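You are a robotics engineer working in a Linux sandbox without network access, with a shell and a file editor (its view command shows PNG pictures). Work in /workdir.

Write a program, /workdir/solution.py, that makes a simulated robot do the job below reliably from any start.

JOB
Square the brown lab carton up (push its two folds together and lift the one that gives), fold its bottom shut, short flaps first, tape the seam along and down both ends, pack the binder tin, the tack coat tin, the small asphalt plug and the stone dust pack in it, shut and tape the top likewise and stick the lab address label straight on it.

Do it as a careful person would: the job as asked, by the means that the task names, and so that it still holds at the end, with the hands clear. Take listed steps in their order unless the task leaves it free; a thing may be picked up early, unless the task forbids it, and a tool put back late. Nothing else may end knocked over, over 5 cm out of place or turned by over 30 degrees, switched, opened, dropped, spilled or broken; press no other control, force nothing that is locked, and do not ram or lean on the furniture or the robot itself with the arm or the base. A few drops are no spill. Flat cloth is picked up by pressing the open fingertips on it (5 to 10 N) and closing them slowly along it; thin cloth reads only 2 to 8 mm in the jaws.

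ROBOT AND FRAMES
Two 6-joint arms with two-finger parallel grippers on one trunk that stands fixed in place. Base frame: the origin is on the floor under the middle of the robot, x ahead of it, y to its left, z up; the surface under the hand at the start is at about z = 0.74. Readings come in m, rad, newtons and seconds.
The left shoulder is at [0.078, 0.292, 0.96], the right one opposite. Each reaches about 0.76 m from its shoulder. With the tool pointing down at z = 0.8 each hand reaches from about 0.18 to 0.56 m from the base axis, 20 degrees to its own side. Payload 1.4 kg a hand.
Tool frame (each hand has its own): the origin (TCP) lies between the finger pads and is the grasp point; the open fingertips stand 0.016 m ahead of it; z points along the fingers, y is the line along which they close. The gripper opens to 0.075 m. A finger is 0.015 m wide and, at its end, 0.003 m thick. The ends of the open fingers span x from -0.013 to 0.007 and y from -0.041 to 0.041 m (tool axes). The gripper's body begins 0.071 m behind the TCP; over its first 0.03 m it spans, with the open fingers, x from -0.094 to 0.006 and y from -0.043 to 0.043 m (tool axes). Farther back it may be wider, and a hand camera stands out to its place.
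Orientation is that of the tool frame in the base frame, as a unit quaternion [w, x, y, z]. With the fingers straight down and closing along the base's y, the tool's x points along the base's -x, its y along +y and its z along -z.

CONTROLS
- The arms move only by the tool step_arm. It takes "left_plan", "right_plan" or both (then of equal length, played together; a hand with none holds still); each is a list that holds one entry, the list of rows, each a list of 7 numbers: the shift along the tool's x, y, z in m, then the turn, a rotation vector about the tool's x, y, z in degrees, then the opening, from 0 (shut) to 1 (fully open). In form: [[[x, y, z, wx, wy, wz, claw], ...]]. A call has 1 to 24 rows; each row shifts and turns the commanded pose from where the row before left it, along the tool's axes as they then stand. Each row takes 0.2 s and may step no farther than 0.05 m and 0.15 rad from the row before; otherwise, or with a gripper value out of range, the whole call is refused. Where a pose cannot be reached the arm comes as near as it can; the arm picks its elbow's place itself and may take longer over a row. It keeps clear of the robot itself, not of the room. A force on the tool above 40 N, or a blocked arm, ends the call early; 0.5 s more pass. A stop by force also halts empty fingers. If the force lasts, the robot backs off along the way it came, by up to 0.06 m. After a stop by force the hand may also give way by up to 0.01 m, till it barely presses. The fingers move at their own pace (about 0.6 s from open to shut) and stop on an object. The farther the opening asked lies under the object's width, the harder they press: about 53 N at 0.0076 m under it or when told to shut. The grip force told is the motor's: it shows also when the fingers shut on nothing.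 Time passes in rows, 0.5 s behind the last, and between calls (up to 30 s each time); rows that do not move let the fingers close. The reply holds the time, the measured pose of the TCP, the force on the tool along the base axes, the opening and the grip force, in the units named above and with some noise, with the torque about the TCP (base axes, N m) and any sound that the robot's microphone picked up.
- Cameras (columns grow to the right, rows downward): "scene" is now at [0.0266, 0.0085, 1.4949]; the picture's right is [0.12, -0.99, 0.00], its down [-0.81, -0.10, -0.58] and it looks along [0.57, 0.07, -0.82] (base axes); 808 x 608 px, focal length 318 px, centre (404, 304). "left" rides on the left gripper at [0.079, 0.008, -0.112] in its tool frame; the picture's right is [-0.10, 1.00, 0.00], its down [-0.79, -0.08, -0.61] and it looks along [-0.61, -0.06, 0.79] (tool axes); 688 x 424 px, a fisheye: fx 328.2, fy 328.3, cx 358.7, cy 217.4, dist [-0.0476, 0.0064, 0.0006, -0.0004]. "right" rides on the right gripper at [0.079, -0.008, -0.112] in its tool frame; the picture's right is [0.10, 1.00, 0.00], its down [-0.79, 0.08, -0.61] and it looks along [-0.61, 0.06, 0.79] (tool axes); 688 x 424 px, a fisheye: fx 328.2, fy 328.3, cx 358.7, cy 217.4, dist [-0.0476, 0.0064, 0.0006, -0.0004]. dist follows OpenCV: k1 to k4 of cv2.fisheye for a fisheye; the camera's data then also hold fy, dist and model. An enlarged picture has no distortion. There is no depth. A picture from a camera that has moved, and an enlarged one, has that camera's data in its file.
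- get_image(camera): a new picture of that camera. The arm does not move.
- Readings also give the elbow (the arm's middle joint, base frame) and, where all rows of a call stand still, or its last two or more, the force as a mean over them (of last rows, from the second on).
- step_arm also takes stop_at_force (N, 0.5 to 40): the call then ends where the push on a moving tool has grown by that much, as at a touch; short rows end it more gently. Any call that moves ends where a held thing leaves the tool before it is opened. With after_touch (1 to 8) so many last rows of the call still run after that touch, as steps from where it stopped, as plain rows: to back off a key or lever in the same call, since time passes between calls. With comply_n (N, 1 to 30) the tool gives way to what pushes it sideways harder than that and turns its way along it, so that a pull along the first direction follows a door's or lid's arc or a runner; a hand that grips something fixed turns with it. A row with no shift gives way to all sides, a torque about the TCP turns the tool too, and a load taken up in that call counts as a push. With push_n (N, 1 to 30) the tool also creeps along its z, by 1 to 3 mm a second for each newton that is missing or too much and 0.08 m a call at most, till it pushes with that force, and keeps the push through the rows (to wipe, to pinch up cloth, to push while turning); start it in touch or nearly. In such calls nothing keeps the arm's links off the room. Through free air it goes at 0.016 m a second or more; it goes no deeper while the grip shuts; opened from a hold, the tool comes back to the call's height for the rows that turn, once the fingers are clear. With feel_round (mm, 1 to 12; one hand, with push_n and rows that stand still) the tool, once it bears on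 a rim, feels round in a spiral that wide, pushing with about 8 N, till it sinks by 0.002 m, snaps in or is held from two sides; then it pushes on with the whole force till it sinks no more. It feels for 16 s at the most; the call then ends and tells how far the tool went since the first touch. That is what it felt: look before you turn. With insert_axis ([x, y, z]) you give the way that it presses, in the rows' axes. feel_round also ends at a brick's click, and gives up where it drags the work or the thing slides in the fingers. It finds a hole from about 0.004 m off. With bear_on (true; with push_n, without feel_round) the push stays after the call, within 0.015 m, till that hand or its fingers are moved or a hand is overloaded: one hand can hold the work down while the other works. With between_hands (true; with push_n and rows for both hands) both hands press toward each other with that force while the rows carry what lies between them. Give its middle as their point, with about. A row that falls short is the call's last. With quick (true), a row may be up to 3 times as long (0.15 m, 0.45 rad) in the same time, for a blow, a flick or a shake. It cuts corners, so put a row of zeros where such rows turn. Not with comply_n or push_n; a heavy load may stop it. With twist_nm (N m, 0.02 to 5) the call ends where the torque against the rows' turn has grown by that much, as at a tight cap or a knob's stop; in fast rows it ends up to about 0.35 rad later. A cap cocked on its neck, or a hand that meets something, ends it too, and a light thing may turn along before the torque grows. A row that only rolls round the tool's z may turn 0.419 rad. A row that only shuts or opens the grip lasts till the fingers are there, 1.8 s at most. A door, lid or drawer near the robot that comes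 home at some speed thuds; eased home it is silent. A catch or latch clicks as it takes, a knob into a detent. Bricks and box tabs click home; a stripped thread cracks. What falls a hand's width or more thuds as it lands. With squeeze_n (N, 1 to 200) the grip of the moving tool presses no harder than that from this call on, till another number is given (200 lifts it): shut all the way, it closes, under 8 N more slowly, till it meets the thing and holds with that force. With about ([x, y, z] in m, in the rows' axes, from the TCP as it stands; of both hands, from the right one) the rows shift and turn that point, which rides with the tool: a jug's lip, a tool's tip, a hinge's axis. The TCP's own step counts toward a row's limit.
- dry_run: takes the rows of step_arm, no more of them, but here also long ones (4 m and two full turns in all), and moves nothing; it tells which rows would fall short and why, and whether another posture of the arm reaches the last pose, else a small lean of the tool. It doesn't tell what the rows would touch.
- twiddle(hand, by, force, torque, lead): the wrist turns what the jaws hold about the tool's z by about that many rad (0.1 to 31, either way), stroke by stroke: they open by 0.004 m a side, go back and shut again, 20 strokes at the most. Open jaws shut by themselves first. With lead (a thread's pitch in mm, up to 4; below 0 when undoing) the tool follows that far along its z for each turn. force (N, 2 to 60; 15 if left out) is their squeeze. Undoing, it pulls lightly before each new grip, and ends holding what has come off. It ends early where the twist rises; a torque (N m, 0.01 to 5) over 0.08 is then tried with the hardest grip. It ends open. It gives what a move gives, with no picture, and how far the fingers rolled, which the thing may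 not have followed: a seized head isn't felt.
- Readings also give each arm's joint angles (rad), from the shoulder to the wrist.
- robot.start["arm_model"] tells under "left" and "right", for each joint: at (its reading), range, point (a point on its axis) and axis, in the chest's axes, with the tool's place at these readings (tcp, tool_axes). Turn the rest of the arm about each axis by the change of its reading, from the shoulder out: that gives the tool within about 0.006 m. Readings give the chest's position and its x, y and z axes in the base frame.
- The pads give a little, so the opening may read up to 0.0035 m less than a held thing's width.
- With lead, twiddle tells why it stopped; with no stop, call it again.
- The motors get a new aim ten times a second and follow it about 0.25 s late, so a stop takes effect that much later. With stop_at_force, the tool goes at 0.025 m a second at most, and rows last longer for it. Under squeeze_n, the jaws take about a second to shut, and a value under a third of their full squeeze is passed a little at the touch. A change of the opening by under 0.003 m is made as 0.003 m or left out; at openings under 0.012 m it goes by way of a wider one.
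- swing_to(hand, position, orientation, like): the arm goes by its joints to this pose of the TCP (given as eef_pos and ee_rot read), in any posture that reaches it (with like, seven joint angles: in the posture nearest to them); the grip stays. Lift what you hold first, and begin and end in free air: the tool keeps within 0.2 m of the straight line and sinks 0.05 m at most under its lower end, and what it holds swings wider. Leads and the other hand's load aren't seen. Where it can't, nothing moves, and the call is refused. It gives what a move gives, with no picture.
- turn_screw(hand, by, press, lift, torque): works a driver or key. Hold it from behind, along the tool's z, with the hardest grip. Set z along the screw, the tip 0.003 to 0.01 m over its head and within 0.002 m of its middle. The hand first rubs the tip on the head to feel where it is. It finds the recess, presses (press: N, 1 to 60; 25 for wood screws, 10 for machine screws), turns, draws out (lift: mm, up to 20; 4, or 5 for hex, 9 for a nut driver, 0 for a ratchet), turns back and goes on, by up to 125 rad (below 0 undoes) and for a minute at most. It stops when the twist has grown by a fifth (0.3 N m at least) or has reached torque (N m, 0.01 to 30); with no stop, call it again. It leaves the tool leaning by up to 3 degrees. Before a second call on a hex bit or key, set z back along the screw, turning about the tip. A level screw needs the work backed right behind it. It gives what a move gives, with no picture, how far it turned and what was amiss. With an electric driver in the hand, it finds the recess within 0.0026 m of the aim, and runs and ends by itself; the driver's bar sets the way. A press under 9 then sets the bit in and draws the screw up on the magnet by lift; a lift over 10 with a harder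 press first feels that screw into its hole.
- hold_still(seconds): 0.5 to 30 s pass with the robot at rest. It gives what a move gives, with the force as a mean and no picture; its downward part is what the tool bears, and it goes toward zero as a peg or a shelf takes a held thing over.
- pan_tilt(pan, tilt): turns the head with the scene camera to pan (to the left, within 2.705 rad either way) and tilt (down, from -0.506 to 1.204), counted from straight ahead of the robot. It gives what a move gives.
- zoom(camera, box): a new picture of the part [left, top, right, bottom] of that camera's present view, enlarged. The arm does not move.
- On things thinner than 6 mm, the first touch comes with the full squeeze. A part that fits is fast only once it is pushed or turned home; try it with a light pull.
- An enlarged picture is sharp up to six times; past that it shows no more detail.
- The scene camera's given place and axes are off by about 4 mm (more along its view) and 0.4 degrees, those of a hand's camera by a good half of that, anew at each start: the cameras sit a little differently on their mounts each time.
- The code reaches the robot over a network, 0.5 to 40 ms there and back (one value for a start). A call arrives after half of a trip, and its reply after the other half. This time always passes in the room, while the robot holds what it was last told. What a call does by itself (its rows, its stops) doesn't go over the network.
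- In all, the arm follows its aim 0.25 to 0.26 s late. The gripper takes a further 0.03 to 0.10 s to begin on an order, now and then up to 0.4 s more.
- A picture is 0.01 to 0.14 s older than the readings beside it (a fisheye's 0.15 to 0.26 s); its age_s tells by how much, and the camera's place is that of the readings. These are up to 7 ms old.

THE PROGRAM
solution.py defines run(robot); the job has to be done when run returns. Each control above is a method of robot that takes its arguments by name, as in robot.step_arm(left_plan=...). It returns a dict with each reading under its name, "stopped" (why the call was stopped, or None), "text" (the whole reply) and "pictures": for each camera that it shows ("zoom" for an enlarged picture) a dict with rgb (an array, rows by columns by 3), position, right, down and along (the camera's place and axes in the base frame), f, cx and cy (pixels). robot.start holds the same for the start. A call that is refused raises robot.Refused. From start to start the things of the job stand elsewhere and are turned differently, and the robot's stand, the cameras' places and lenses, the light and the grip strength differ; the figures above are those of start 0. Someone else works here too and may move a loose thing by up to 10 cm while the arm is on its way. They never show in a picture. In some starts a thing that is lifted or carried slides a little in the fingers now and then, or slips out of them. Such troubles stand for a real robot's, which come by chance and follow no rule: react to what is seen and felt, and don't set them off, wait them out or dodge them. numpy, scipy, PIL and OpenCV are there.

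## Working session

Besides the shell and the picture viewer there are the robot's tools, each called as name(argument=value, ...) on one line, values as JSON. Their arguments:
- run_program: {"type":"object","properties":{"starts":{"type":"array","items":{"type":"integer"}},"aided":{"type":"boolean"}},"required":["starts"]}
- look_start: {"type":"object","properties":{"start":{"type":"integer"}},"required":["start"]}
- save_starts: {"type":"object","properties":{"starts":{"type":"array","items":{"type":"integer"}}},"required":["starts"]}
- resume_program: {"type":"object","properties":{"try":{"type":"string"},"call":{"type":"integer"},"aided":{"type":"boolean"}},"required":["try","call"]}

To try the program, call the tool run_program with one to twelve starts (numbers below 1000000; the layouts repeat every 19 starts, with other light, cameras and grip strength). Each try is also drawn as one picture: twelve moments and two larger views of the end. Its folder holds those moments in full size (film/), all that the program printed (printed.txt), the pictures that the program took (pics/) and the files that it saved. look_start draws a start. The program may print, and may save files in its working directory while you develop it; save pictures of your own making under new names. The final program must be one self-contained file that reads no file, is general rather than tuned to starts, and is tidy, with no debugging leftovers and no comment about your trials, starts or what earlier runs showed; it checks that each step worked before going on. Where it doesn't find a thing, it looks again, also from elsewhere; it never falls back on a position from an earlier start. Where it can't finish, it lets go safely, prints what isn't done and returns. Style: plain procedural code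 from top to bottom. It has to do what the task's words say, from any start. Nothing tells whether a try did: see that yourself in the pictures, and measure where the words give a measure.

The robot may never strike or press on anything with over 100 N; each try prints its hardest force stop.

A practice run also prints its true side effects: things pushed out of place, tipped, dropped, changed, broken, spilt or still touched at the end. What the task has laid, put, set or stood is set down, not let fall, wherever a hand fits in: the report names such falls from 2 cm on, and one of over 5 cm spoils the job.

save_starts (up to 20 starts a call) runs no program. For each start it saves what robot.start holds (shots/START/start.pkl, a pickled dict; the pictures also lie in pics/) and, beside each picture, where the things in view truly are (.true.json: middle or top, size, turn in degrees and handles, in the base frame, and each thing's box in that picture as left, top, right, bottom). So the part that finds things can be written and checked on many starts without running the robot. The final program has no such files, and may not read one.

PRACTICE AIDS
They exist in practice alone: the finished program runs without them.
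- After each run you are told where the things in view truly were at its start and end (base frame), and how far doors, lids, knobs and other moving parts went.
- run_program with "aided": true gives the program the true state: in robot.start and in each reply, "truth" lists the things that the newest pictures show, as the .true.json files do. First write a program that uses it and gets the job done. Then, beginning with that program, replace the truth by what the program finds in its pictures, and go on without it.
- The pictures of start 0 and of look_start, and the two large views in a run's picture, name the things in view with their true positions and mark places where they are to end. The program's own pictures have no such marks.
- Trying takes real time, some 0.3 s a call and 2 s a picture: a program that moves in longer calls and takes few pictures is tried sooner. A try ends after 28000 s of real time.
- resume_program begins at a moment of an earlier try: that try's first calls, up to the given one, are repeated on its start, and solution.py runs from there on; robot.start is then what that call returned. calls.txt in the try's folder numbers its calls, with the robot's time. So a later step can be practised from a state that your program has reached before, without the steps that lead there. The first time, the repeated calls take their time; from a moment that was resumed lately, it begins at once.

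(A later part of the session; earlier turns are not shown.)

```bash
cd /workdir; cat src/26_motion.py; cat src/40_finding.py
```

```text
# ---------------------------------------------------------------- driving the arms

PARK = {hand: (np.array([0.2, 0.52 * side, 1.05]), tool(55 * side, 20)) for hand, side in SIDE.items()}


def ask(control, **arguments):
    reply = getattr(S.robot, control)(**arguments)
    if "left_eef_pos" in reply:
        S.reply = reply
    S.heard += " ".join(line for line in reply["text"].split("\n") if line.startswith("heard"))
    return reply


def wait(seconds):
    for _ in range(int(np.ceil(seconds / 30))):
        ask("hold_still", seconds=seconds / np.ceil(seconds / 30))


def read_pose(reply, hand):
    return np.array(reply[hand + "_eef_pos"]), Rotation.from_quat(np.roll(reply[hand + "_ee_rot"], -1)).as_matrix()


def burden(hand, q):
    """The torques that the load in a hand puts on the joints."""
    if not S.held[hand]:
        return np.zeros(6)
    p, R = forward(hand, q)
    return -S.held[hand].weight * levers(hand, q, p + R @ S.held[hand].centre)[:, 2]


def pose(hand):
    """Where the tool truly is."""
    q = inverse(hand, read_pose(S.reply, hand))
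    return true_pose(hand, q + burden(hand, q) * GIVE, S.error[hand])


def tip(hand):
    return tip_of(pose(hand))


def width(hand):
    return S.reply[hand + "_grip_width"]


def command(hand, aim):
    """What to ask of the robot for the tool to get to an aim; never a joint's end or a stretched elbow."""
    q = motor_angles(hand, aim)
    q -= burden(hand, q) * (1 / STIFFNESS + GIVE)
    q += max(0, FORE_BEND + 0.16 - q[2]) * np.array([0, -0.5, 1, -0.5, 0, 0])
    return forward(hand, np.clip(q, LOW + 0.01, HIGH - 0.01))


def swing(hand, goal):
    with suppress(S.robot.Refused):
        ask("swing_to", hand=hand, position=goal[0].tolist(), like=list(S.reply[hand + "_joint angles"]),
            orientation=np.roll(Rotation.from_matrix(goal[1]).as_quat(), 1).tolist())


def anchor(hand, aim):
    """Rows are steps from the commanded pose, which a stop or a joint's end leaves unknown: set it anew."""
    S.aim[hand], S.sent[hand] = aim, command(hand, aim)
    swing(hand, S.sent[hand])


def take_stock():
    for hand in SIDE:
        anchor(hand, pose(hand))


def drooped(reply, last_row):
    """The gun's weight can bend the wrist so far that the end of a call counts as a block; both arms then go slack."""
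    load = S.held["right"]
    return load and load.name == "gun" and f"row {last_row} (right hand): the arm was blocked;" in (reply["stopped"] or "")


def play(paths, **options):
    """Send a pose per row for each hand."""
    rows, passed = {hand: [] for hand in paths}, []
    for k in range(max(map(len, paths.values()))):
        aims = {hand: eased(hand, path[min(k, len(path) - 1)]) for hand, path in paths.items()}
        goals = {hand: command(hand, aim) for hand, aim in aims.items()}
        count = max(rows_between(S.sent[hand], goal, 0.049, 0.148) for hand, goal in goals.items())
        for hand, goal in goals.items():
            (p, R), whole = S.sent[hand], S.sent[hand]
            for q, Q in (between(whole, goal, (i + 1) / count) for i in range(count)):
                rows[hand].append([*(R.T @ (q - p)).tolist(), *np.degrees(rotvec(R.T @ Q)).tolist(), S.claw[hand] / OPEN])
                p, R = q, Q
                passed.append((q, Q))
            S.sent[hand], S.aim[hand] = goal, aims[hand]
    for k in range(0, max(map(len, rows.values())), 24):
        reply = ask("step_arm", **{hand + "_plan": [plan[k:k + 24]] for hand, plan in rows.items()}, **options)
        short = [line for line in reply["text"].split("\n") if "out of reach" in line or "would meet" in line]
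        if list(paths) == ["right"] and drooped(reply, len(passed[k:k + 24])):
            aim = S.aim["left"]
            anchor("left", pose("left"))
            move({"left": [aim]})
            swing("right", passed[k:k + 24][-1])
        elif reply["stopped"] or short:
            take_stock()
            raise Trouble(f"the move was stopped: {reply['stopped'] or short[0]}")


def move(ways, step=0.01, turn=0.08, **options):
    """Both hands in step, in straight lines through their lists of poses."""
    paths, last = {hand: [] for hand in ways}, dict(S.aim)
    for poses in zip(*ways.values()):
        count = max(rows_between(last[hand], goal, step, turn) for hand, goal in zip(ways, poses))
        for hand, goal in zip(ways, poses):
            paths[hand] += [between(last[hand], goal, (k + 1) / count) for k in range(count)]
            last[hand] = goal
    play(paths, **options)


def together(*stops):
    """Ways for move() from poses that the hands are to pass at the same time."""
    return {hand: [stop[hand] for stop in stops] for hand in stops[0]}


def shift(hand, by, step=0.01):
    move({hand: [moved(S.aim[hand], by)]}, step)


def grip(hand, opening, **options):
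    S.claw[hand] = opening
    play({hand: [S.aim[hand]] * 4}, **options)


def settle(goals, tolerance=0.0012):
    """Nudge the aims until the soft arms have truly got to these poses."""
    for _ in range(4):
        misses = {hand: (goal[0] - pose(hand)[0], goal[1] @ pose(hand)[1].T) for hand, goal in goals.items()}
        nudges = {hand: [(S.aim[hand][0] + way, turn @ S.aim[hand][1])] for hand, (way, turn) in misses.items()
                  if np.abs(way).max() > tolerance}
        if not nudges:
            return
        if max(np.linalg.norm(way) for way, _ in misses.values()) > 0.018:
            raise Trouble("a hand is held up")
        move(nudges, 0.02)


def travel(goals, opening=None):
    """Through free air to a pose for one or both hands, together if they can't meet."""
    goals = {hand: eased(hand, goal) for hand, goal in goals.items()}
    for hand in goals:
        if opening is not None and not S.held[hand]:
            S.claw[hand] = opening
    if len(goals) == 2:
        paths = {hand: route(hand, S.aim[hand], goal) for hand, goal in goals.items()}
        if all(paths.values()):
            least = min(0.02, between_arms(S.aim) - 0.005, between_arms(goals) - 0.005)
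            if all(between_arms({hand: path[min(k, len(path) - 1)] for hand, path in paths.items()}) > least
                   for k in range(max(map(len, paths.values())))):
                return play(paths)
    for order in (list(goals), list(goals)[::-1])[:len(goals)]:
        places, paths = dict(S.aim), {}
        for hand in order:
            paths[hand], places[hand] = route(hand, places[hand], goals[hand], places[OTHER[hand]]), goals[hand]
        if all(paths.values()):
            return [play({hand: paths[hand]}) for hand in order]
    raise Trouble("no free way was found for the arm")


def park(*hands):
    away = {hand: PARK[hand] for hand in hands or SIDE if np.linalg.norm(S.aim[hand][0] - PARK[hand][0]) > 0.005}
    if away:
        travel(away)
    for hand in away:
        anchor(hand, S.aim[hand])


# ---------------------------------------------------------------- finding the things

def patch(centre, half, round_=False):
    return part(centre, np.eye(3), half, round_)


def look(colour, z, radius, parts, paints=(1,)):
    """A thing's colour, the height and radius to look at, and from the bottom up its parts that have the
    colour (1) or hide it (0)."""
    return SimpleNamespace(colour=colour, z=z, radius=radius, parts=parts, paints=paints)


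TIN = [patch(-0.018 * Z, (0.0268, 0.0268, 0), True), patch(-0.005 * Z, (0.0268, 0.0268, 0.013), True),
       patch(0.013 * Z, (0.0275, 0.0275, 0.005), True), patch(0.018 * Z, (0.0245, 0.0245, 0), True)]
LOOKS = {"gun": look("red", GUN_Z, 0.2, [patch((-0.089, -0.018, 0), (0.062, 0.0098, 0.0148)),
                                         patch(GUN_HUB + 0.0265 * Z, (0.036, 0.036, 0), True)], (1, 1)),
         "label": look("white", LABEL_Z, 0.11, [patch(0 * Z, (*LABEL / 2, 0))]),
         "binder tin": look("red", 0.758, 0.08, TIN, (0, 1, 0, 1)),
         "tack coat tin": look("blue", 0.758, 0.08, TIN, (0, 1, 0, 1)),
         "small asphalt plug": look("dark", 0.759, 0.08, [patch(0 * Z, ITEMS["small asphalt plug"][1], True)]),
         PACK: look("green", 0.757, 0.09, [patch(0 * Z, ITEMS[PACK][1]), patch(0.017 * Z, (0.028, 0.0185, 0))], (1, 0))}
MAP_STEP = 0.003


def table_map(picture, colour, z, ignore=()):
    """A colour's likeness seen from straight above, and the place of each cell."""
    grid = np.stack(np.meshgrid(np.arange(0.08, 1.1, MAP_STEP), np.arange(-0.9, 0.9, MAP_STEP), [z]), -1)[:, :, 0]
    image = likeness(picture.rgb, table_colour(picture), colour) * (1 - hidden(picture, ignore))
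    return sample(picture, image, grid), grid


def on_table(places):
    front, back, right, left = S.table
    x, y = places[..., 0], places[..., 1]
    return (x > front) & (x < back - 0.03) & (y > right + 0.03) & (y < left - 0.03)


def blob(picture, colour, z, radius, ignore=()):
    """The place on the table where a colour best fills a disc and not the ring round it."""
    values, grid = table_map(picture, colour, z, ignore)
    reach = int(1.6 * radius / MAP_STEP)
    distance = np.hypot(*(np.indices((2 * reach + 1,) * 2) - reach)) * MAP_STEP
    disc, ring = distance < radius, (distance > 1.25 * radius) & (distance < 1.6 * radius)
    response = cv2.filter2D(values, -1, np.float32(disc / disc.sum() - ring / ring.sum())) * on_table(grid)
    return grid[np.unravel_index(response.argmax(), response.shape)]


def find_table(picture):
    """Front, back, right and left edge. The robot's plate may hide the front one."""
    values, grid = table_map(picture, "table", TABLE)
    xs, ys = grid[0, :, 0], grid[:, 0, 1]
    depth, span = int(0.7 / MAP_STEP), int(1.4 / MAP_STEP)
    across = np.convolve(values[:, (xs > 0.35) & (xs < 0.75)].mean(1) - 0.3, np.ones(span), "valid")
    right = ys[across.argmax()]
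    profile = values[(ys > right + 0.03) & (ys < right + 1.37)].mean(0)
    drop = np.convolve(profile, np.r_[-np.ones(6), np.ones(6)], "same")
    back = xs[depth:][drop[depth:-6].argmax()]
    return np.array([back - 0.7, back, right, right + 1.4])


def find_poster(picture):
    """The instruction sheet that leans at the back of the table."""
    view = aimed(picture, np.array([S.table[0] + 0.53, S.table[2:].mean(), TABLE + 0.12]), 0.42, 600)
    white = likeness(view.rgb, view.grey, "white") * (1 - hidden(view))
    shapes = cv2.findContours(np.uint8(white > 0.5), cv2.RETR_EXTERNAL, cv2.CHAIN_APPROX_SIMPLE)[0]
    inner = [cv2.convexHull(a) for a in shapes if a.min() > 0]
    if not inner:
        raise Trouble("the instruction sheet is not in view")
    view.rgb[:] = view.grey
    cv2.fillConvexPoly(view.rgb, max(inner, key=cv2.contourArea), (1.4 * view.grey).clip(0, 255).tolist())

    def sheet(n):
        return SimpleNamespace(at=n[:2], yaw=n[2], lean=POSTER_LEAN)

    fit = match(view, "white", lambda n: shape("poster", sheet(n)), [S.table[0] + 0.46, S.table[2:].mean(), 0], [0.03, 0.03, 3])
    if fit.share < 0.85:
        raise Trouble("the instruction sheet is not in view")
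    return sheet(fit.numbers)


def tilt_of(thing):
    """0 as it should stand, 90 on its side and 180 upside down; the turn is about the line of its yaw."""
    return getattr(thing, "tilt", 0)


def fit_thing(name, picture, guess, tilt):
    """A small thing's place near a guess, and the fit's score; None if it isn't seen there."""
    looks = LOOKS[name]
    colour = "speckled" if looks.colour == "dark" and picture.camera != "scene" else looks.colour  # a hand casts dark shadows
    view = aimed(picture, level(guess.at, looks.z), looks.radius, 300)
    others = [other for other in S.things if other != name and other != "poster" and (name, other) != ("label", "feeder")]
    away = 0.018 * toward(heading(view.R[:, 2]))[:2]
    turns = {"gun": (0, -35, 35), "label": (0, -30, 30), PACK: range(0, 180, 30)}.get(name)
    turns, z = (range(0, 360, 30), TABLE + ITEMS[name][1][1]) if tilt == 90 else (turns, looks.z)
    pivot = GUN_HUB * (name == "gun")

    def thing(n):
        return SimpleNamespace(at=n[:2] - (rot(Z, n[2]) @ pivot)[:2], yaw=n[2], tilt=tilt)

    def fitted(start):
        order = -1 if tilt and (rot(Z, start[2]) @ rot(X, tilt))[:, 2] @ view.R[:, 2] > 0 else 1
        return match(view, colour, lambda n: placed(looks.parts[::order], level(thing(n).at, z), rot(Z, n[2]) @ rot(X, tilt)),
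                     start, [0.012, 0.012, 8 * bool(turns)], others, looks.paints[::order])

    middle = guess.at[:2] + (rot(Z, guess.yaw) @ pivot)[:2]
    starts = [(*middle, guess.yaw + turn) for turn in turns] if turns else [(*middle + k * away, guess.yaw) for k in (0, -1, 1)]
    fit = max(map(fitted, starts), key=lambda fit: fit.score)
    if name == "gun" and picture.camera == "scene" and fit.visible < 0.55:
        fit.numbers[2] = guess.yaw  # the handle is hidden, and the hub doesn't tell the turn
    shows = fit.visible > (0.2 if name == "gun" or fit.share > (0.76 if name == PACK else 0.88) else 0.45)
    stands_out = fit.share > (0.55 if name == "label" else 0.65) and fit.around < 0.75
    plain = not tilt or fit.visible > 0.7 and fit.share > 0.75
    return (thing(fit.numbers), fit.score) if shows and stands_out and plain and on_table(fit.numbers) else None


def refine(name, picture, guess):
    """A small thing's place from one picture, or None. After a mishap it may have tipped over."""
    tilts = (0, 90, 180) if name in ITEMS and S.failures else [tilt_of(guess)]
    fits = [fit for tilt in tilts if (fit := fit_thing(name, picture, guess, tilt))]
    return max(fits, key=lambda fit: fit[1] * (1.15 if fit[0].tilt == tilt_of(guess) else 1), default=[None])[0]


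def search(name, picture):
    """A first guess of a small thing's place from a picture of the whole table."""
    colour, z = LOOKS[name].colour, LOOKS[name].z
    others = [other for other in S.things if other != name and (name, other) != ("label", "feeder")]
    if name == "label":
        return SimpleNamespace(at=blob(picture, colour, z, 0.048, others), yaw=0.0)
    if name != "gun":
        return SimpleNamespace(at=blob(picture, colour, z, 0.035 if name == PACK else 0.028, others), yaw=0.0)
    hub = blob(picture, "gun", GUN_Z, 0.054, others)
    yaws, scores = np.arange(-180, 180, 2.0), 0
    for paint, ends in (("red", ([-0.15, -0.018, 0], [-0.04, -0.018, 0])), ("orange", ([0.105, -0.008, 0], [0.135, -0.03, 0]))):
        points = np.array([hub + (np.linspace(*ends, 12) - GUN_HUB) @ rot(Z, yaw).T for yaw in yaws])
        scores += sample(picture, likeness(picture.rgb, table_colour(picture), paint), points).mean(1)
    yaw = yaws[scores.argmax()]
    return SimpleNamespace(at=hub - rot(Z, yaw) @ GUN_HUB, yaw=yaw)


def note(name, thing):
    if name == "label":
        thing.yaw = (thing.yaw + 90) % 180 - 90
        S.things["feeder"] = changed(thing, at=thing.at + 0.026 * toward(thing.yaw)[:2])
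    S.things[name] = thing
    return thing


def seen_from_head(name, guess):
    for _ in range(3):
        thing = refine(name, close_up(level(guess.at, LOOKS[name].z), LOOKS[name].radius), guess)
        if not thing or apart(thing.at, guess.at) < 0.02:
            return thing
        guess = thing
    return None


def seen_from_hands(name):
    """Search the table with the hands' cameras, first near where the thing was."""
    regions = [np.array([x, side * y, TABLE]) for side, (x, y) in product((1, -1), ((0.55, 0.42), (0.55, 0.15), (0.35, 0.52)))]
    if name in S.things:
        regions = sorted(regions + [level(S.things[name].at, TABLE)], key=lambda region: apart(region, S.things[name].at))
    for region in regions:
        hand = nearer_hand(region)
        stop = next(viewpoints(hand, region, unit([-0.3, 0.2 * SIDE[hand], 1]), 0.28, 0.38), None)
        if stop:
            park(OTHER[hand])
            travel({hand: stop})
            wait(0.5)
            picture = photo(hand)
            thing = refine(name, picture, search(name, picture))
            if thing and apart(thing.at, region) < 0.25:
                return thing
    return None


def locate(name):
    """Find a small thing anew: where it was, elsewhere on the table, or hidden from the head."""
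    survey()
    thing = name in S.things and seen_from_head(name, S.things[name])
    thing = thing or seen_from_head(name, search(name, S.overview)) or seen_from_hands(name)
    if not thing:
        raise Trouble(f"the {name} was not found")
    return note(name, thing)


def survey():
    """With the arms out of the way, note the small things that have been moved."""
    park()
    S.overview = photo("scene")
    for name in [name for name in LOOKS if name in S.things]:
        known = S.things[name]
        thing = refine(name, S.overview, known)
        if not thing or apart(thing.at, known.at) > 0.012:
            guess = search(name, S.overview)
            if apart(guess.at, known.at) < 0.13 and (thing := seen_from_head(name, guess)):
                note(name, thing)


def see_carton(*guesses):
    """Fit the carton's place, and its fold angle while no flaps hold it square; keep the guess that fits best.
    With one end shut its outline is the same any way up, so the first guess and an unchanged place count more."""
    guesses = guesses or [S.things["carton"]]
    centre = carton_centre(guesses[0])
    view = aimed(close_up(centre, 0.3), centre, 0.34)

    def fitted(guess):
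        loose = guess.fold > FLAT and not any(guess.upper + guess.lower)
        fit = match(view, "card", lambda n: shape("carton", changed(guess, at=n[:2], yaw=n[2], fold=n[3])),
                    [*guess.at[:2], guess.yaw, guess.fold], [0.016, 0.016, 5, 6 * loose], ["gun"])
        fit.score *= (1.04 if guess is guesses[0] else 1) * (0.9 if apart(fit.numbers, guess.at) > 0.025 else 1)
        return fit, changed(guess, at=fit.numbers[:2], yaw=fit.numbers[2], fold=fit.numbers[3])

    left, right, near, far = guesses[0].upper
    half_done = [changed(guesses[0], upper=upper)
                 for upper in ((60, 60, near, far), (left, right, near, 25), (left, right, near, 45))]
    for options in (guesses, half_done):
        fit, carton = max(map(fitted, options), key=lambda pair: pair[0].score)
        labelled = carton.stance == "upright" and carton.upper == SHUT
        if fit.share > (0.72 if labelled else 0.85) and fit.visible > 0.35:
            return note("carton", carton)
    raise Trouble("the carton is not seen as it should be")


def find_flat_carton():
    values, grid = table_map(S.overview, "bare card", TABLE + 0.012, ["poster", "gun"])
    solid = cv2.morphologyEx(np.uint8(values > 0.5), cv2.MORPH_OPEN, np.ones((7, 7), np.uint8))
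    count, labels, stats, _ = cv2.connectedComponentsWithStats(cv2.dilate(solid, np.ones((5, 5), np.uint8)))
    if count < 2:
        raise Trouble("the flat carton is not in view")
    points = grid[labels == 1 + stats[1:, cv2.CC_STAT_AREA].argmax()]
    way = np.linalg.eigh(np.cov(points[:, :2].T))[1][:, 1]
    see_carton(SimpleNamespace(at=points.mean(0)[:2], yaw=heading(way) % 180 - 180, stance="lying", fold=FLAT,
                               upper=(0, 0, 0, 0), lower=(0, 0, 0, 0)))


def look_round():
    """Find the table and what the head sees on it."""
    park()
    S.overview, S.things = photo("scene"), {name: S.things[name] for name in S.things if name == "poster"}
    S.table = find_table(S.overview)
    if "poster" not in S.things:
        note("poster", find_poster(S.overview))
    for name in ("gun", "carton", "label", *ITEMS):
        if name == "carton":
            find_flat_carton()
        elif thing := seen_from_head(name, search(name, S.overview)):
            note(name, thing)


def find_things():
    look_round()
    for name in LOOKS:
        if name not in S.things:
            locate(name)
```

```bash
cd /workdir; sed -n 225,312p runs/113_start280/calls.txt | paste - - - - | cut -c1-200; ls runs/113_start280/pics/*.png | xargs -n1 basename | sort -n | awk -F_ '$1>235 && $1<330' | tr '\n' ' '
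```

```text
225 351.6 s swing_to	226 351.6 s zoom	227 356.6 s step_arm	228 359.2 s step_arm
229 364.6 s step_arm	230 365.3 s step_arm	231 371.8 s hold_still	232 374.8 s step_arm
233 379.6 s step_arm	234 380.3 s swing_to	235 381.0 s swing_to	236 381.1 s zoom
237 386.5 s step_arm	238 389.7 s step_arm	239 395.0 s step_arm	240 396.0 s step_arm
241 402.5 s hold_still	242 405.8 s step_arm	243 411.0 s step_arm	244 411.7 s swing_to
245 412.4 s swing_to	246 412.5 s get_image	247 412.9 s zoom	248 413.0 s get_image
249 413.4 s zoom	250 418.4 s step_arm	251 421.3 s step_arm	252 423.0 s step_arm
253 424.1 s step_arm	254 426.9 s step_arm	255 431.6 s step_arm	256 432.4 s swing_to
257 433.1 s swing_to	258 433.1 s get_image	259 433.6 s zoom	260 437.5 s step_arm
261 438.5 s hold_still	262 438.6 s get_image	263 439.8 s step_arm	264 440.5 s step_arm
265 442.4 s step_arm	266 444.1 s step_arm	267 445.4 s hold_still	268 445.5 s get_image
269 447.4 s step_arm	270 452.6 s step_arm	271 454.1 s step_arm	272 456.5 s step_arm
273 458.0 s step_arm	274 459.1 s step_arm	275 459.2 s zoom	276 464.9 s step_arm
277 468.7 s step_arm	278 468.7 s get_image	279 471.4 s step_arm	280 476.8 s step_arm
281 478.3 s step_arm	282 478.3 s get_image	283 482.9 s step_arm	284 486.4 s step_arm
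285 489.9 s step_arm	286 493.2 s step_arm	287 493.2 s get_image	288 498.6 s step_arm
289 499.7 s step_arm	290 505.1 s step_arm	291 505.8 s step_arm	292 508.9 s step_arm
293 510.0 s step_arm	294 513.2 s step_arm	295 516.9 s step_arm	296 516.9 s get_image
297 519.0 s step_arm	298 522.2 s step_arm	299 525.1 s step_arm	300 528.0 s step_arm
301 531.0 s step_arm	302 536.6 s step_arm	303 538.6 s step_arm	304 539.3 s swing_to
305 544.6 s step_arm	306 546.6 s step_arm	307 551.1 s step_arm	308 551.1 s get_image
309 556.8 s step_arm	310 558.9 s step_arm	311 559.7 s swing_to	312 560.4 s swing_to
244_scene.png 245_zoom.png 256_zoom.png 268_zoom.png 279_scene.png 280_zoom.png 281_scene.png 282_zoom.png 291_scene.png 292_zoom.png 295_right.png 301_right.png 309_zoom.png 312_right.png 316_right.png 322_right.png 
```

View /workdir/runs/113_start279/film.png

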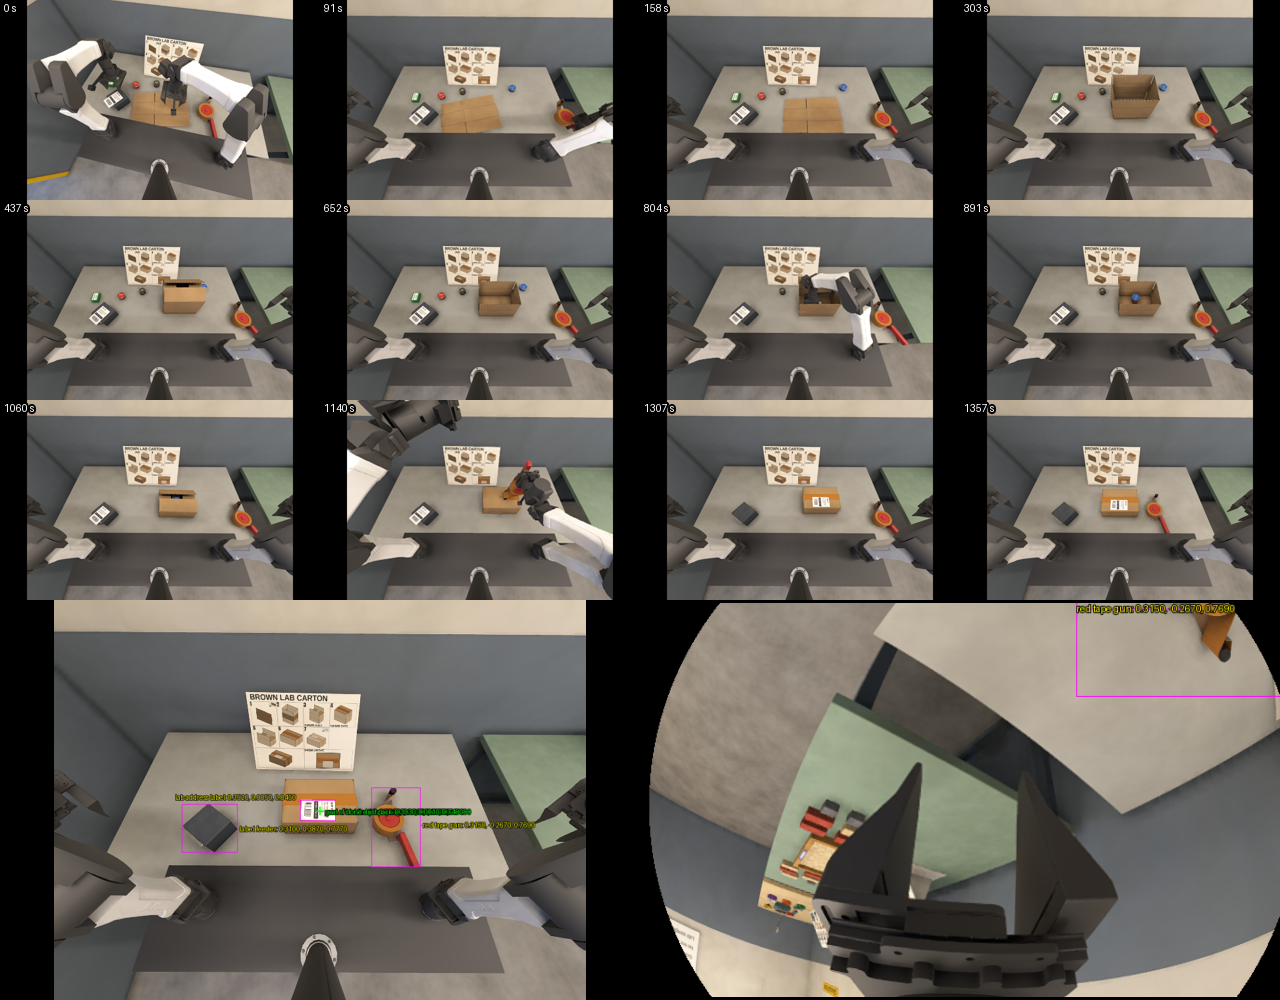

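```bash
cd /workdir; for s in 271 272 273 274 275 276 277 278 279 281 282; do echo "== $s"; cat runs/113_start$s/printed.txt | cut -c1-150; cmp -s runs/113_start$s/solution.py solution.py || echo DIFFERENT; done; echo; grep -n -i -E "open\(|truth|pickle|imwrite|\.save\(|debug|trace|start [0-9]|trial|TODO|earlier" solution.py; grep -n "print(" solution.py; head -30 solution.py; python3 -m pyflakes solution.py 2>&1 | head
```

```text
== 271
pack: the binder tin is no longer where it was
== 272
pack: the move was stopped: stopped in row 5 (left hand): the held thing left the tool; the commanded pose is now the measured one
withdraw: the small asphalt plug slipped out of the fingers
pack: the small asphalt plug is no longer where it was
pack: the move was stopped: stopped in row 4 (right hand): the held thing left the tool; the commanded pose is now the measured one
withdraw: the small asphalt plug slipped out of the fingers
== 273
pack: the binder tin is no longer where it was
== 274
== 275
== 276
== 277
pack: the move was stopped: stopped in row 4 (right hand): the held thing left the tool; the commanded pose is now the measured one
withdraw: the tack coat tin slipped out of the fingers
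tape_seam: the move was stopped: stopped in row 7 (right hand): the held thing left the tool; the commanded pose is now the measured one
withdraw: the gun slipped out of the fingers
== 278
pack: the move was stopped: stopped in row 8 (right hand): the held thing left the tool; the commanded pose is now the measured one
withdraw: the stone dust pack slipped out of the fingers
pack: the move was stopped: stopped in row 1 (right hand): the held thing left the tool; the commanded pose is now the measured one
withdraw: the stone dust pack slipped out of the fingers
== 279
== 281
tape_seam: the move was stopped: right hand out of reach, approached as far as the arm can: row 8 (row 8: the arm would meet the robot's body; short b
pack: the binder tin was not gripped
== 282
pack: the stone dust pack was not gripped

444:    angle = np.arccos(np.clip((np.trace(a[1].T @ b[1]) - 1) / 2, -1, 1))
1630:def bend_open(carton, errors):
1683:            bend_open(carton, {hand: held[hand][0] - nominal[hand][0] for hand in SIDE})
1687:            bend_open(carton, dict.fromkeys(SIDE, np.zeros(3)))
2399:            print(f"{step.__name__}: {trouble}")
2405:                print(f"withdraw: {trouble}")
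2439:        print("Not done:", "; ".join(undone))
"""Square up the lab carton, tape its bottom, pack it, tape its top and label it.

Lengths are in metres, forces in newtons, joint angles in radians and all other angles in degrees.
A pose is a pair of a position and a rotation matrix. The carton's axes are u (along its seam, to
the robot's right) and v (across the seam, away from the robot).
"""
from contextlib import suppress
from itertools import islice, product, repeat
from types import SimpleNamespace

import cv2
import numpy as np
from scipy.optimize import least_squares
from scipy.spatial.distance import cdist
from scipy.spatial.transform import Rotation

X, Y, Z = np.eye(3)
TABLE = 0.74
SIDE = {"left": 1.0, "right": -1.0}
OTHER = {"left": "right", "right": "left"}
OPEN = 0.075

S = SimpleNamespace()  # what is known of the robot and the table


class Trouble(Exception):
    """A step did not work."""


# ---------------------------------------------------------------- geometry
python3.13: No module named pyflakes
```

```bash
cd /workdir; for d in runs/092_* runs/094_* runs/105_* runs/110_* runs/112_* runs/113_*; do g=$(grep -c "gun slipped" $d/printed.txt); n=$(grep "Not done" $d/printed.txt | cut -c1-70); if [ "$g" != 0 ] || [ -n "$n" ]; then echo "$d gunslips=$g | $n | $(grep -v 'Not done' $d/printed.txt | tail -1 | cut -c1-90)"; fi; done
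```

```text
runs/092_start191 gunslips=0 | Not done: pack the stone dust pack; pack the tack coat tin; pack the s | pack: the move was stopped: stopped in row 1 (left hand): the force on the tool passed its
runs/092_start194 gunslips=0 | Not done: pack the small asphalt plug; fold its top shut; tape its top | pack: the move was stopped: stopped in row 2 (right hand): the arm was blocked (hand on so
runs/092_start196 gunslips=0 | Not done: pack the small asphalt plug; fold its top shut; tape its top | pack: there is no room to carry the carton
runs/105_start237 gunslips=0 | Not done: pack the small asphalt plug; fold its top shut; tape its top | pack: the small asphalt plug was not gripped
runs/105_start239 gunslips=0 | Not done: calibrate the arms; find the things; move the tape gun aside | calibrate: the hands' cameras did not see the instruction sheet well enough
runs/105_start244 gunslips=1 |  | withdraw: the gun slipped out of the fingers
runs/110_start249 gunslips=0 | Not done: keep the small asphalt plug within reach; keep the stone dus | keep_in_reach: there is no room to put the small asphalt plug down
runs/110_start254 gunslips=1 | Not done: tape its top; stick the label on it; put the tape gun back | tape_seam: a hand is held up
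runs/110_start258 gunslips=1 |  | withdraw: the gun slipped out of the fingers
runs/112_start263 gunslips=1 |  | pack: a hand is held up
runs/112_start264 gunslips=1 |  | withdraw: the gun slipped out of the fingers
runs/112_start265 gunslips=1 |  | withdraw: the gun slipped out of the fingers
runs/112_start270 gunslips=2 |  | tape_seam: the tape does not run down the right end
runs/113_start277 gunslips=1 |  | withdraw: the gun slipped out of the fingers
runs/113_start280 gunslips=1 | Not done: tape its top; stick the label on it; put the tape gun back | tape_seam: the gun was not found
```

```bash
cd /workdir; cat src/20_shapes.py | sed -n 1,140p; python3 dev/sheet.py 3 520 runs/113_start280/pics/871_zoom.png runs/113_start280/pics/876_right.png runs/113_start280/pics/885_right.png runs/113_start280/pics/870_scene.png runs/113_start280/pics/888_right.png runs/113_start280/pics/872_zoom.png
```

```text
# ---------------------------------------------------------------- shapes of the things

ITEMS = {"binder tin": ("red", (0.0275, 0.0275, 0.018)),
         "tack coat tin": ("blue", (0.0275, 0.0275, 0.018)),
         "small asphalt plug": ("dark", (0.0255, 0.0255, 0.019)),
         "stone dust pack": ("green", (0.0375, 0.025, 0.017))}
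PACK = "stone dust pack"
POSTER = np.array([0.42, 0.3])
POSTER_LEAN = 30.0
LABEL = np.array([0.114, 0.076])
LABEL_Z = 0.815
GUN_Z = 0.769
GUN_HUB = np.array([0.036, 0.009, 0.0])
GUN_RING = 0.0372
GUN_ROLLER = np.array([0.142, -0.0505, 0.0])
LONG, SHORT, WALL, FLAP, BOARD = 0.25, 0.17, 0.101, 0.086, 0.004
FLAT = 2.0  # the angle between the walls of the carton as it comes
SHUT = (90, 90, 90, 90)  # the angles of the flaps at a taped end


def part(centre, R, half, round_=False):
    """A box, or a cylinder about its third axis."""
    return SimpleNamespace(centre=np.asarray(centre, float), R=R, half=np.asarray(half, float), round=round_)


def placed(parts, p, R):
    return [part(p + R @ a.centre, R @ a.R, a.half, a.round) for a in parts]


BOX_CORNERS = np.array(list(product((-1, 1), repeat=3)), float)
RIM_POINTS = np.array([[cos(a), sin(a), z] for a in range(0, 360, 15) for z in (-1, 1)])


def corners(a):
    return a.centre + ((RIM_POINTS if a.round else BOX_CORNERS) * a.half) @ a.R.T


def stacked(parts):
    return tuple(np.array([getattr(a, field) for a in parts]) for field in ("centre", "R", "half", "round"))


def gaps(stack, points):
    """From each point to the nearest of the stacked parts, below zero inside it."""
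    centres, turns, halves, round_ = stack
    d = np.abs((points - centres[:, None]) @ turns)
    d[round_, :, 0], d[round_, :, 1] = np.hypot(d[round_, :, 0], d[round_, :, 1]), 0
    x, y, z = np.moveaxis(d - halves[:, None], -1, 0)
    deepest = np.maximum(np.maximum(x, y), z)
    return np.where(deepest < 0, deepest, np.sqrt(sum(np.maximum(a, 0) ** 2 for a in (x, y, z)))).min(0)


def skin(parts, spacing=0.02):
    """Points spread over the surfaces of parts."""
    points = []
    for a in parts:
        if a.round:
            points.append(np.vstack([corners(a), a.centre + a.R[:, 2] * a.half[2], a.centre - a.R[:, 2] * a.half[2]]))
        else:
            grid = np.array(list(product(*(np.linspace(-1, 1, int(2 * h / spacing) + 2) for h in a.half))))
            points.append(a.centre + (grid[np.abs(grid).max(1) == 1] * a.half) @ a.R.T)
    return np.vstack(points)


GUN = [part(GUN_HUB, np.eye(3), (0.054, 0.054, 0.026), True),
       part((-0.092, -0.018, 0), np.eye(3), (0.063, 0.011, 0.016)),
       part(GUN_ROLLER, np.eye(3), (0.013, 0.013, 0.026), True),
       part((0.108, -0.022, 0), rot(Z, -40), (0.032, 0.01, 0.026)),
       part((-0.03, 0, -0.028), np.eye(3), (0.025, 0.033, 0.001))]


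def carton_parts(centre, R, fold=90.0, upper=(0, 0, 0, 0), lower=(0, 0, 0, 0)):
    """Walls and flaps. R holds u, the way across and the way up the tube; the flaps' angles are
    those of the left, right, near and far one, 0 when open and 90 when shut."""
    slant = toward(fold)
    walls = ((-LONG / 2 * X, slant, SHORT, 1), (LONG / 2 * X, slant, SHORT, -1),
             (-SHORT / 2 * slant, X, LONG, -1), (SHORT / 2 * slant, X, LONG, 1))
    parts = []
    for k, (middle, along, length, sense) in enumerate(walls):
        out = sense * cross(Z, along)
        middle = middle + BOARD / 2 * out
        parts.append(part(middle, axes(along, Z), (length / 2, BOARD / 2, WALL / 2)))
        for up, angles in ((Z, upper), (-Z, lower)):
            way = cos(angles[k]) * up - sin(angles[k]) * out
            hinge = middle + (WALL / 2 - BOARD * (length == SHORT)) * up
            parts.append(part(hinge + FLAP / 2 * way, axes(along, way), (length / 2 - 0.003, BOARD / 2, FLAP / 2)))
    return placed(parts, centre, R)


def carton_centre(thing):
    height = {"lying": BOARD + SHORT / 2 * sin(thing.fold), "on flaps": WALL / 2 + FLAP, "upright": WALL / 2 + 0.002}
    return level(thing.at, TABLE + height[thing.stance])


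def shape(name, thing):
    """The parts of a thing that stands at thing.at, turned by thing.yaw."""
    R = rot(Z, thing.yaw)
    if name == "carton":
        R = R @ rot(X, 90) if thing.stance == "lying" else R
        return carton_parts(carton_centre(thing), R, thing.fold, thing.upper, thing.lower)
    if name == "gun":
        return placed(GUN, level(thing.at, GUN_Z), R)
    if name == "label":
        return [part(level(thing.at, LABEL_Z), R, (*LABEL / 2, 0.0005))]
    if name == "feeder":
        return [part(level(thing.at, TABLE + 0.0375), R, (0.059, 0.06, 0.0375))]
    if name == "poster":
        R = R @ rot(Y, thing.lean)
        return [part(level(thing.at, TABLE + 0.002) + POSTER[1] / 2 * R[:, 2], R, (0.0005, *POSTER / 2))]
    half = ITEMS[name][1]
    return [part(level(thing.at, TABLE + half[2]), R, half, name != PACK)]


def changed(thing, **changes):
    return SimpleNamespace(**{**vars(thing), **changes})


def wedge(sense):
    """Points on one shut finger."""
    rows = [np.linspace([0.007 + 0.009 * s, sense * thick, 0.016 - 0.058 * s],
                        [-0.008 - 0.052 * s, sense * thick, 0.016 - 0.058 * s], 2 + int(3 * s))
            for s in np.linspace(0, 1, 5) for thick in (0, 0.003 + 0.023 * s)]
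    return np.vstack(rows + [skin([part((-0.037, sense * 0.014, -0.054), np.eye(3), (0.055, 0.014, 0.008))], 0.03)])


LENS = np.array([0.079, 0, -0.112])
FINGERS = (wedge(1), wedge(-1))
HAND_BLOCKS = [skin([part(centre, np.eye(3), half)], 0.03) for centre, half in (
    ((-0.038, 0, -0.068), (0.058, 0.045, 0.012)), ((-0.055, 0, -0.108), (0.045, 0.035, 0.028)),
    ((-0.043, 0, -0.168), (0.043, 0.042, 0.032)), ((0.085, 0, -0.12), (0.015, 0.02, 0.015)),
    ((0.035, 0, -0.12), (0.035, 0.005, 0.005)))]


def hand_blocks(width):
    """The hand as clouds of points in tool axes, each one convex."""
    return [FINGERS[0] + width / 2 * Y, FINGERS[1] - width / 2 * Y] + HAND_BLOCKS
```

View /tmp/s.png

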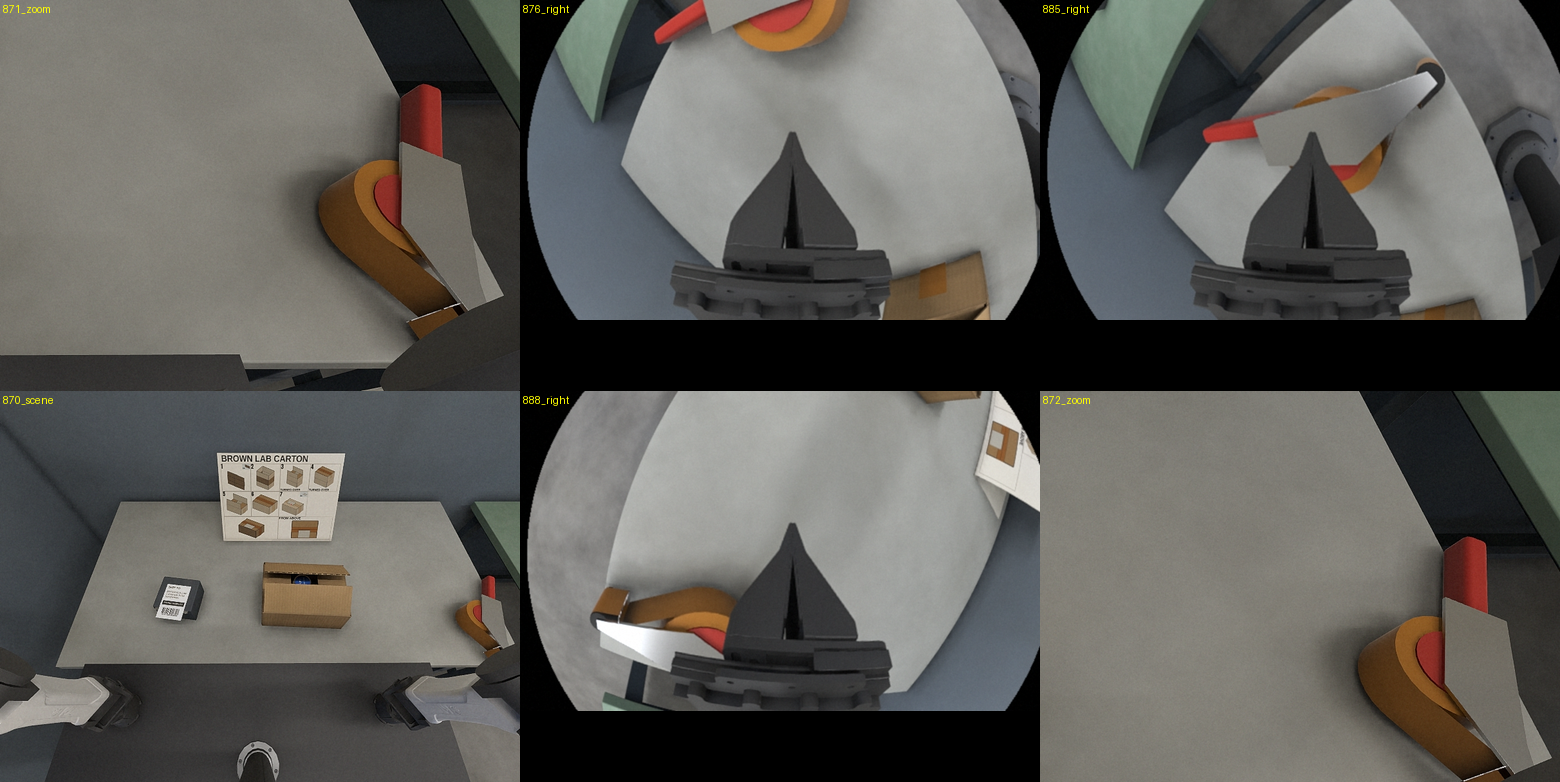

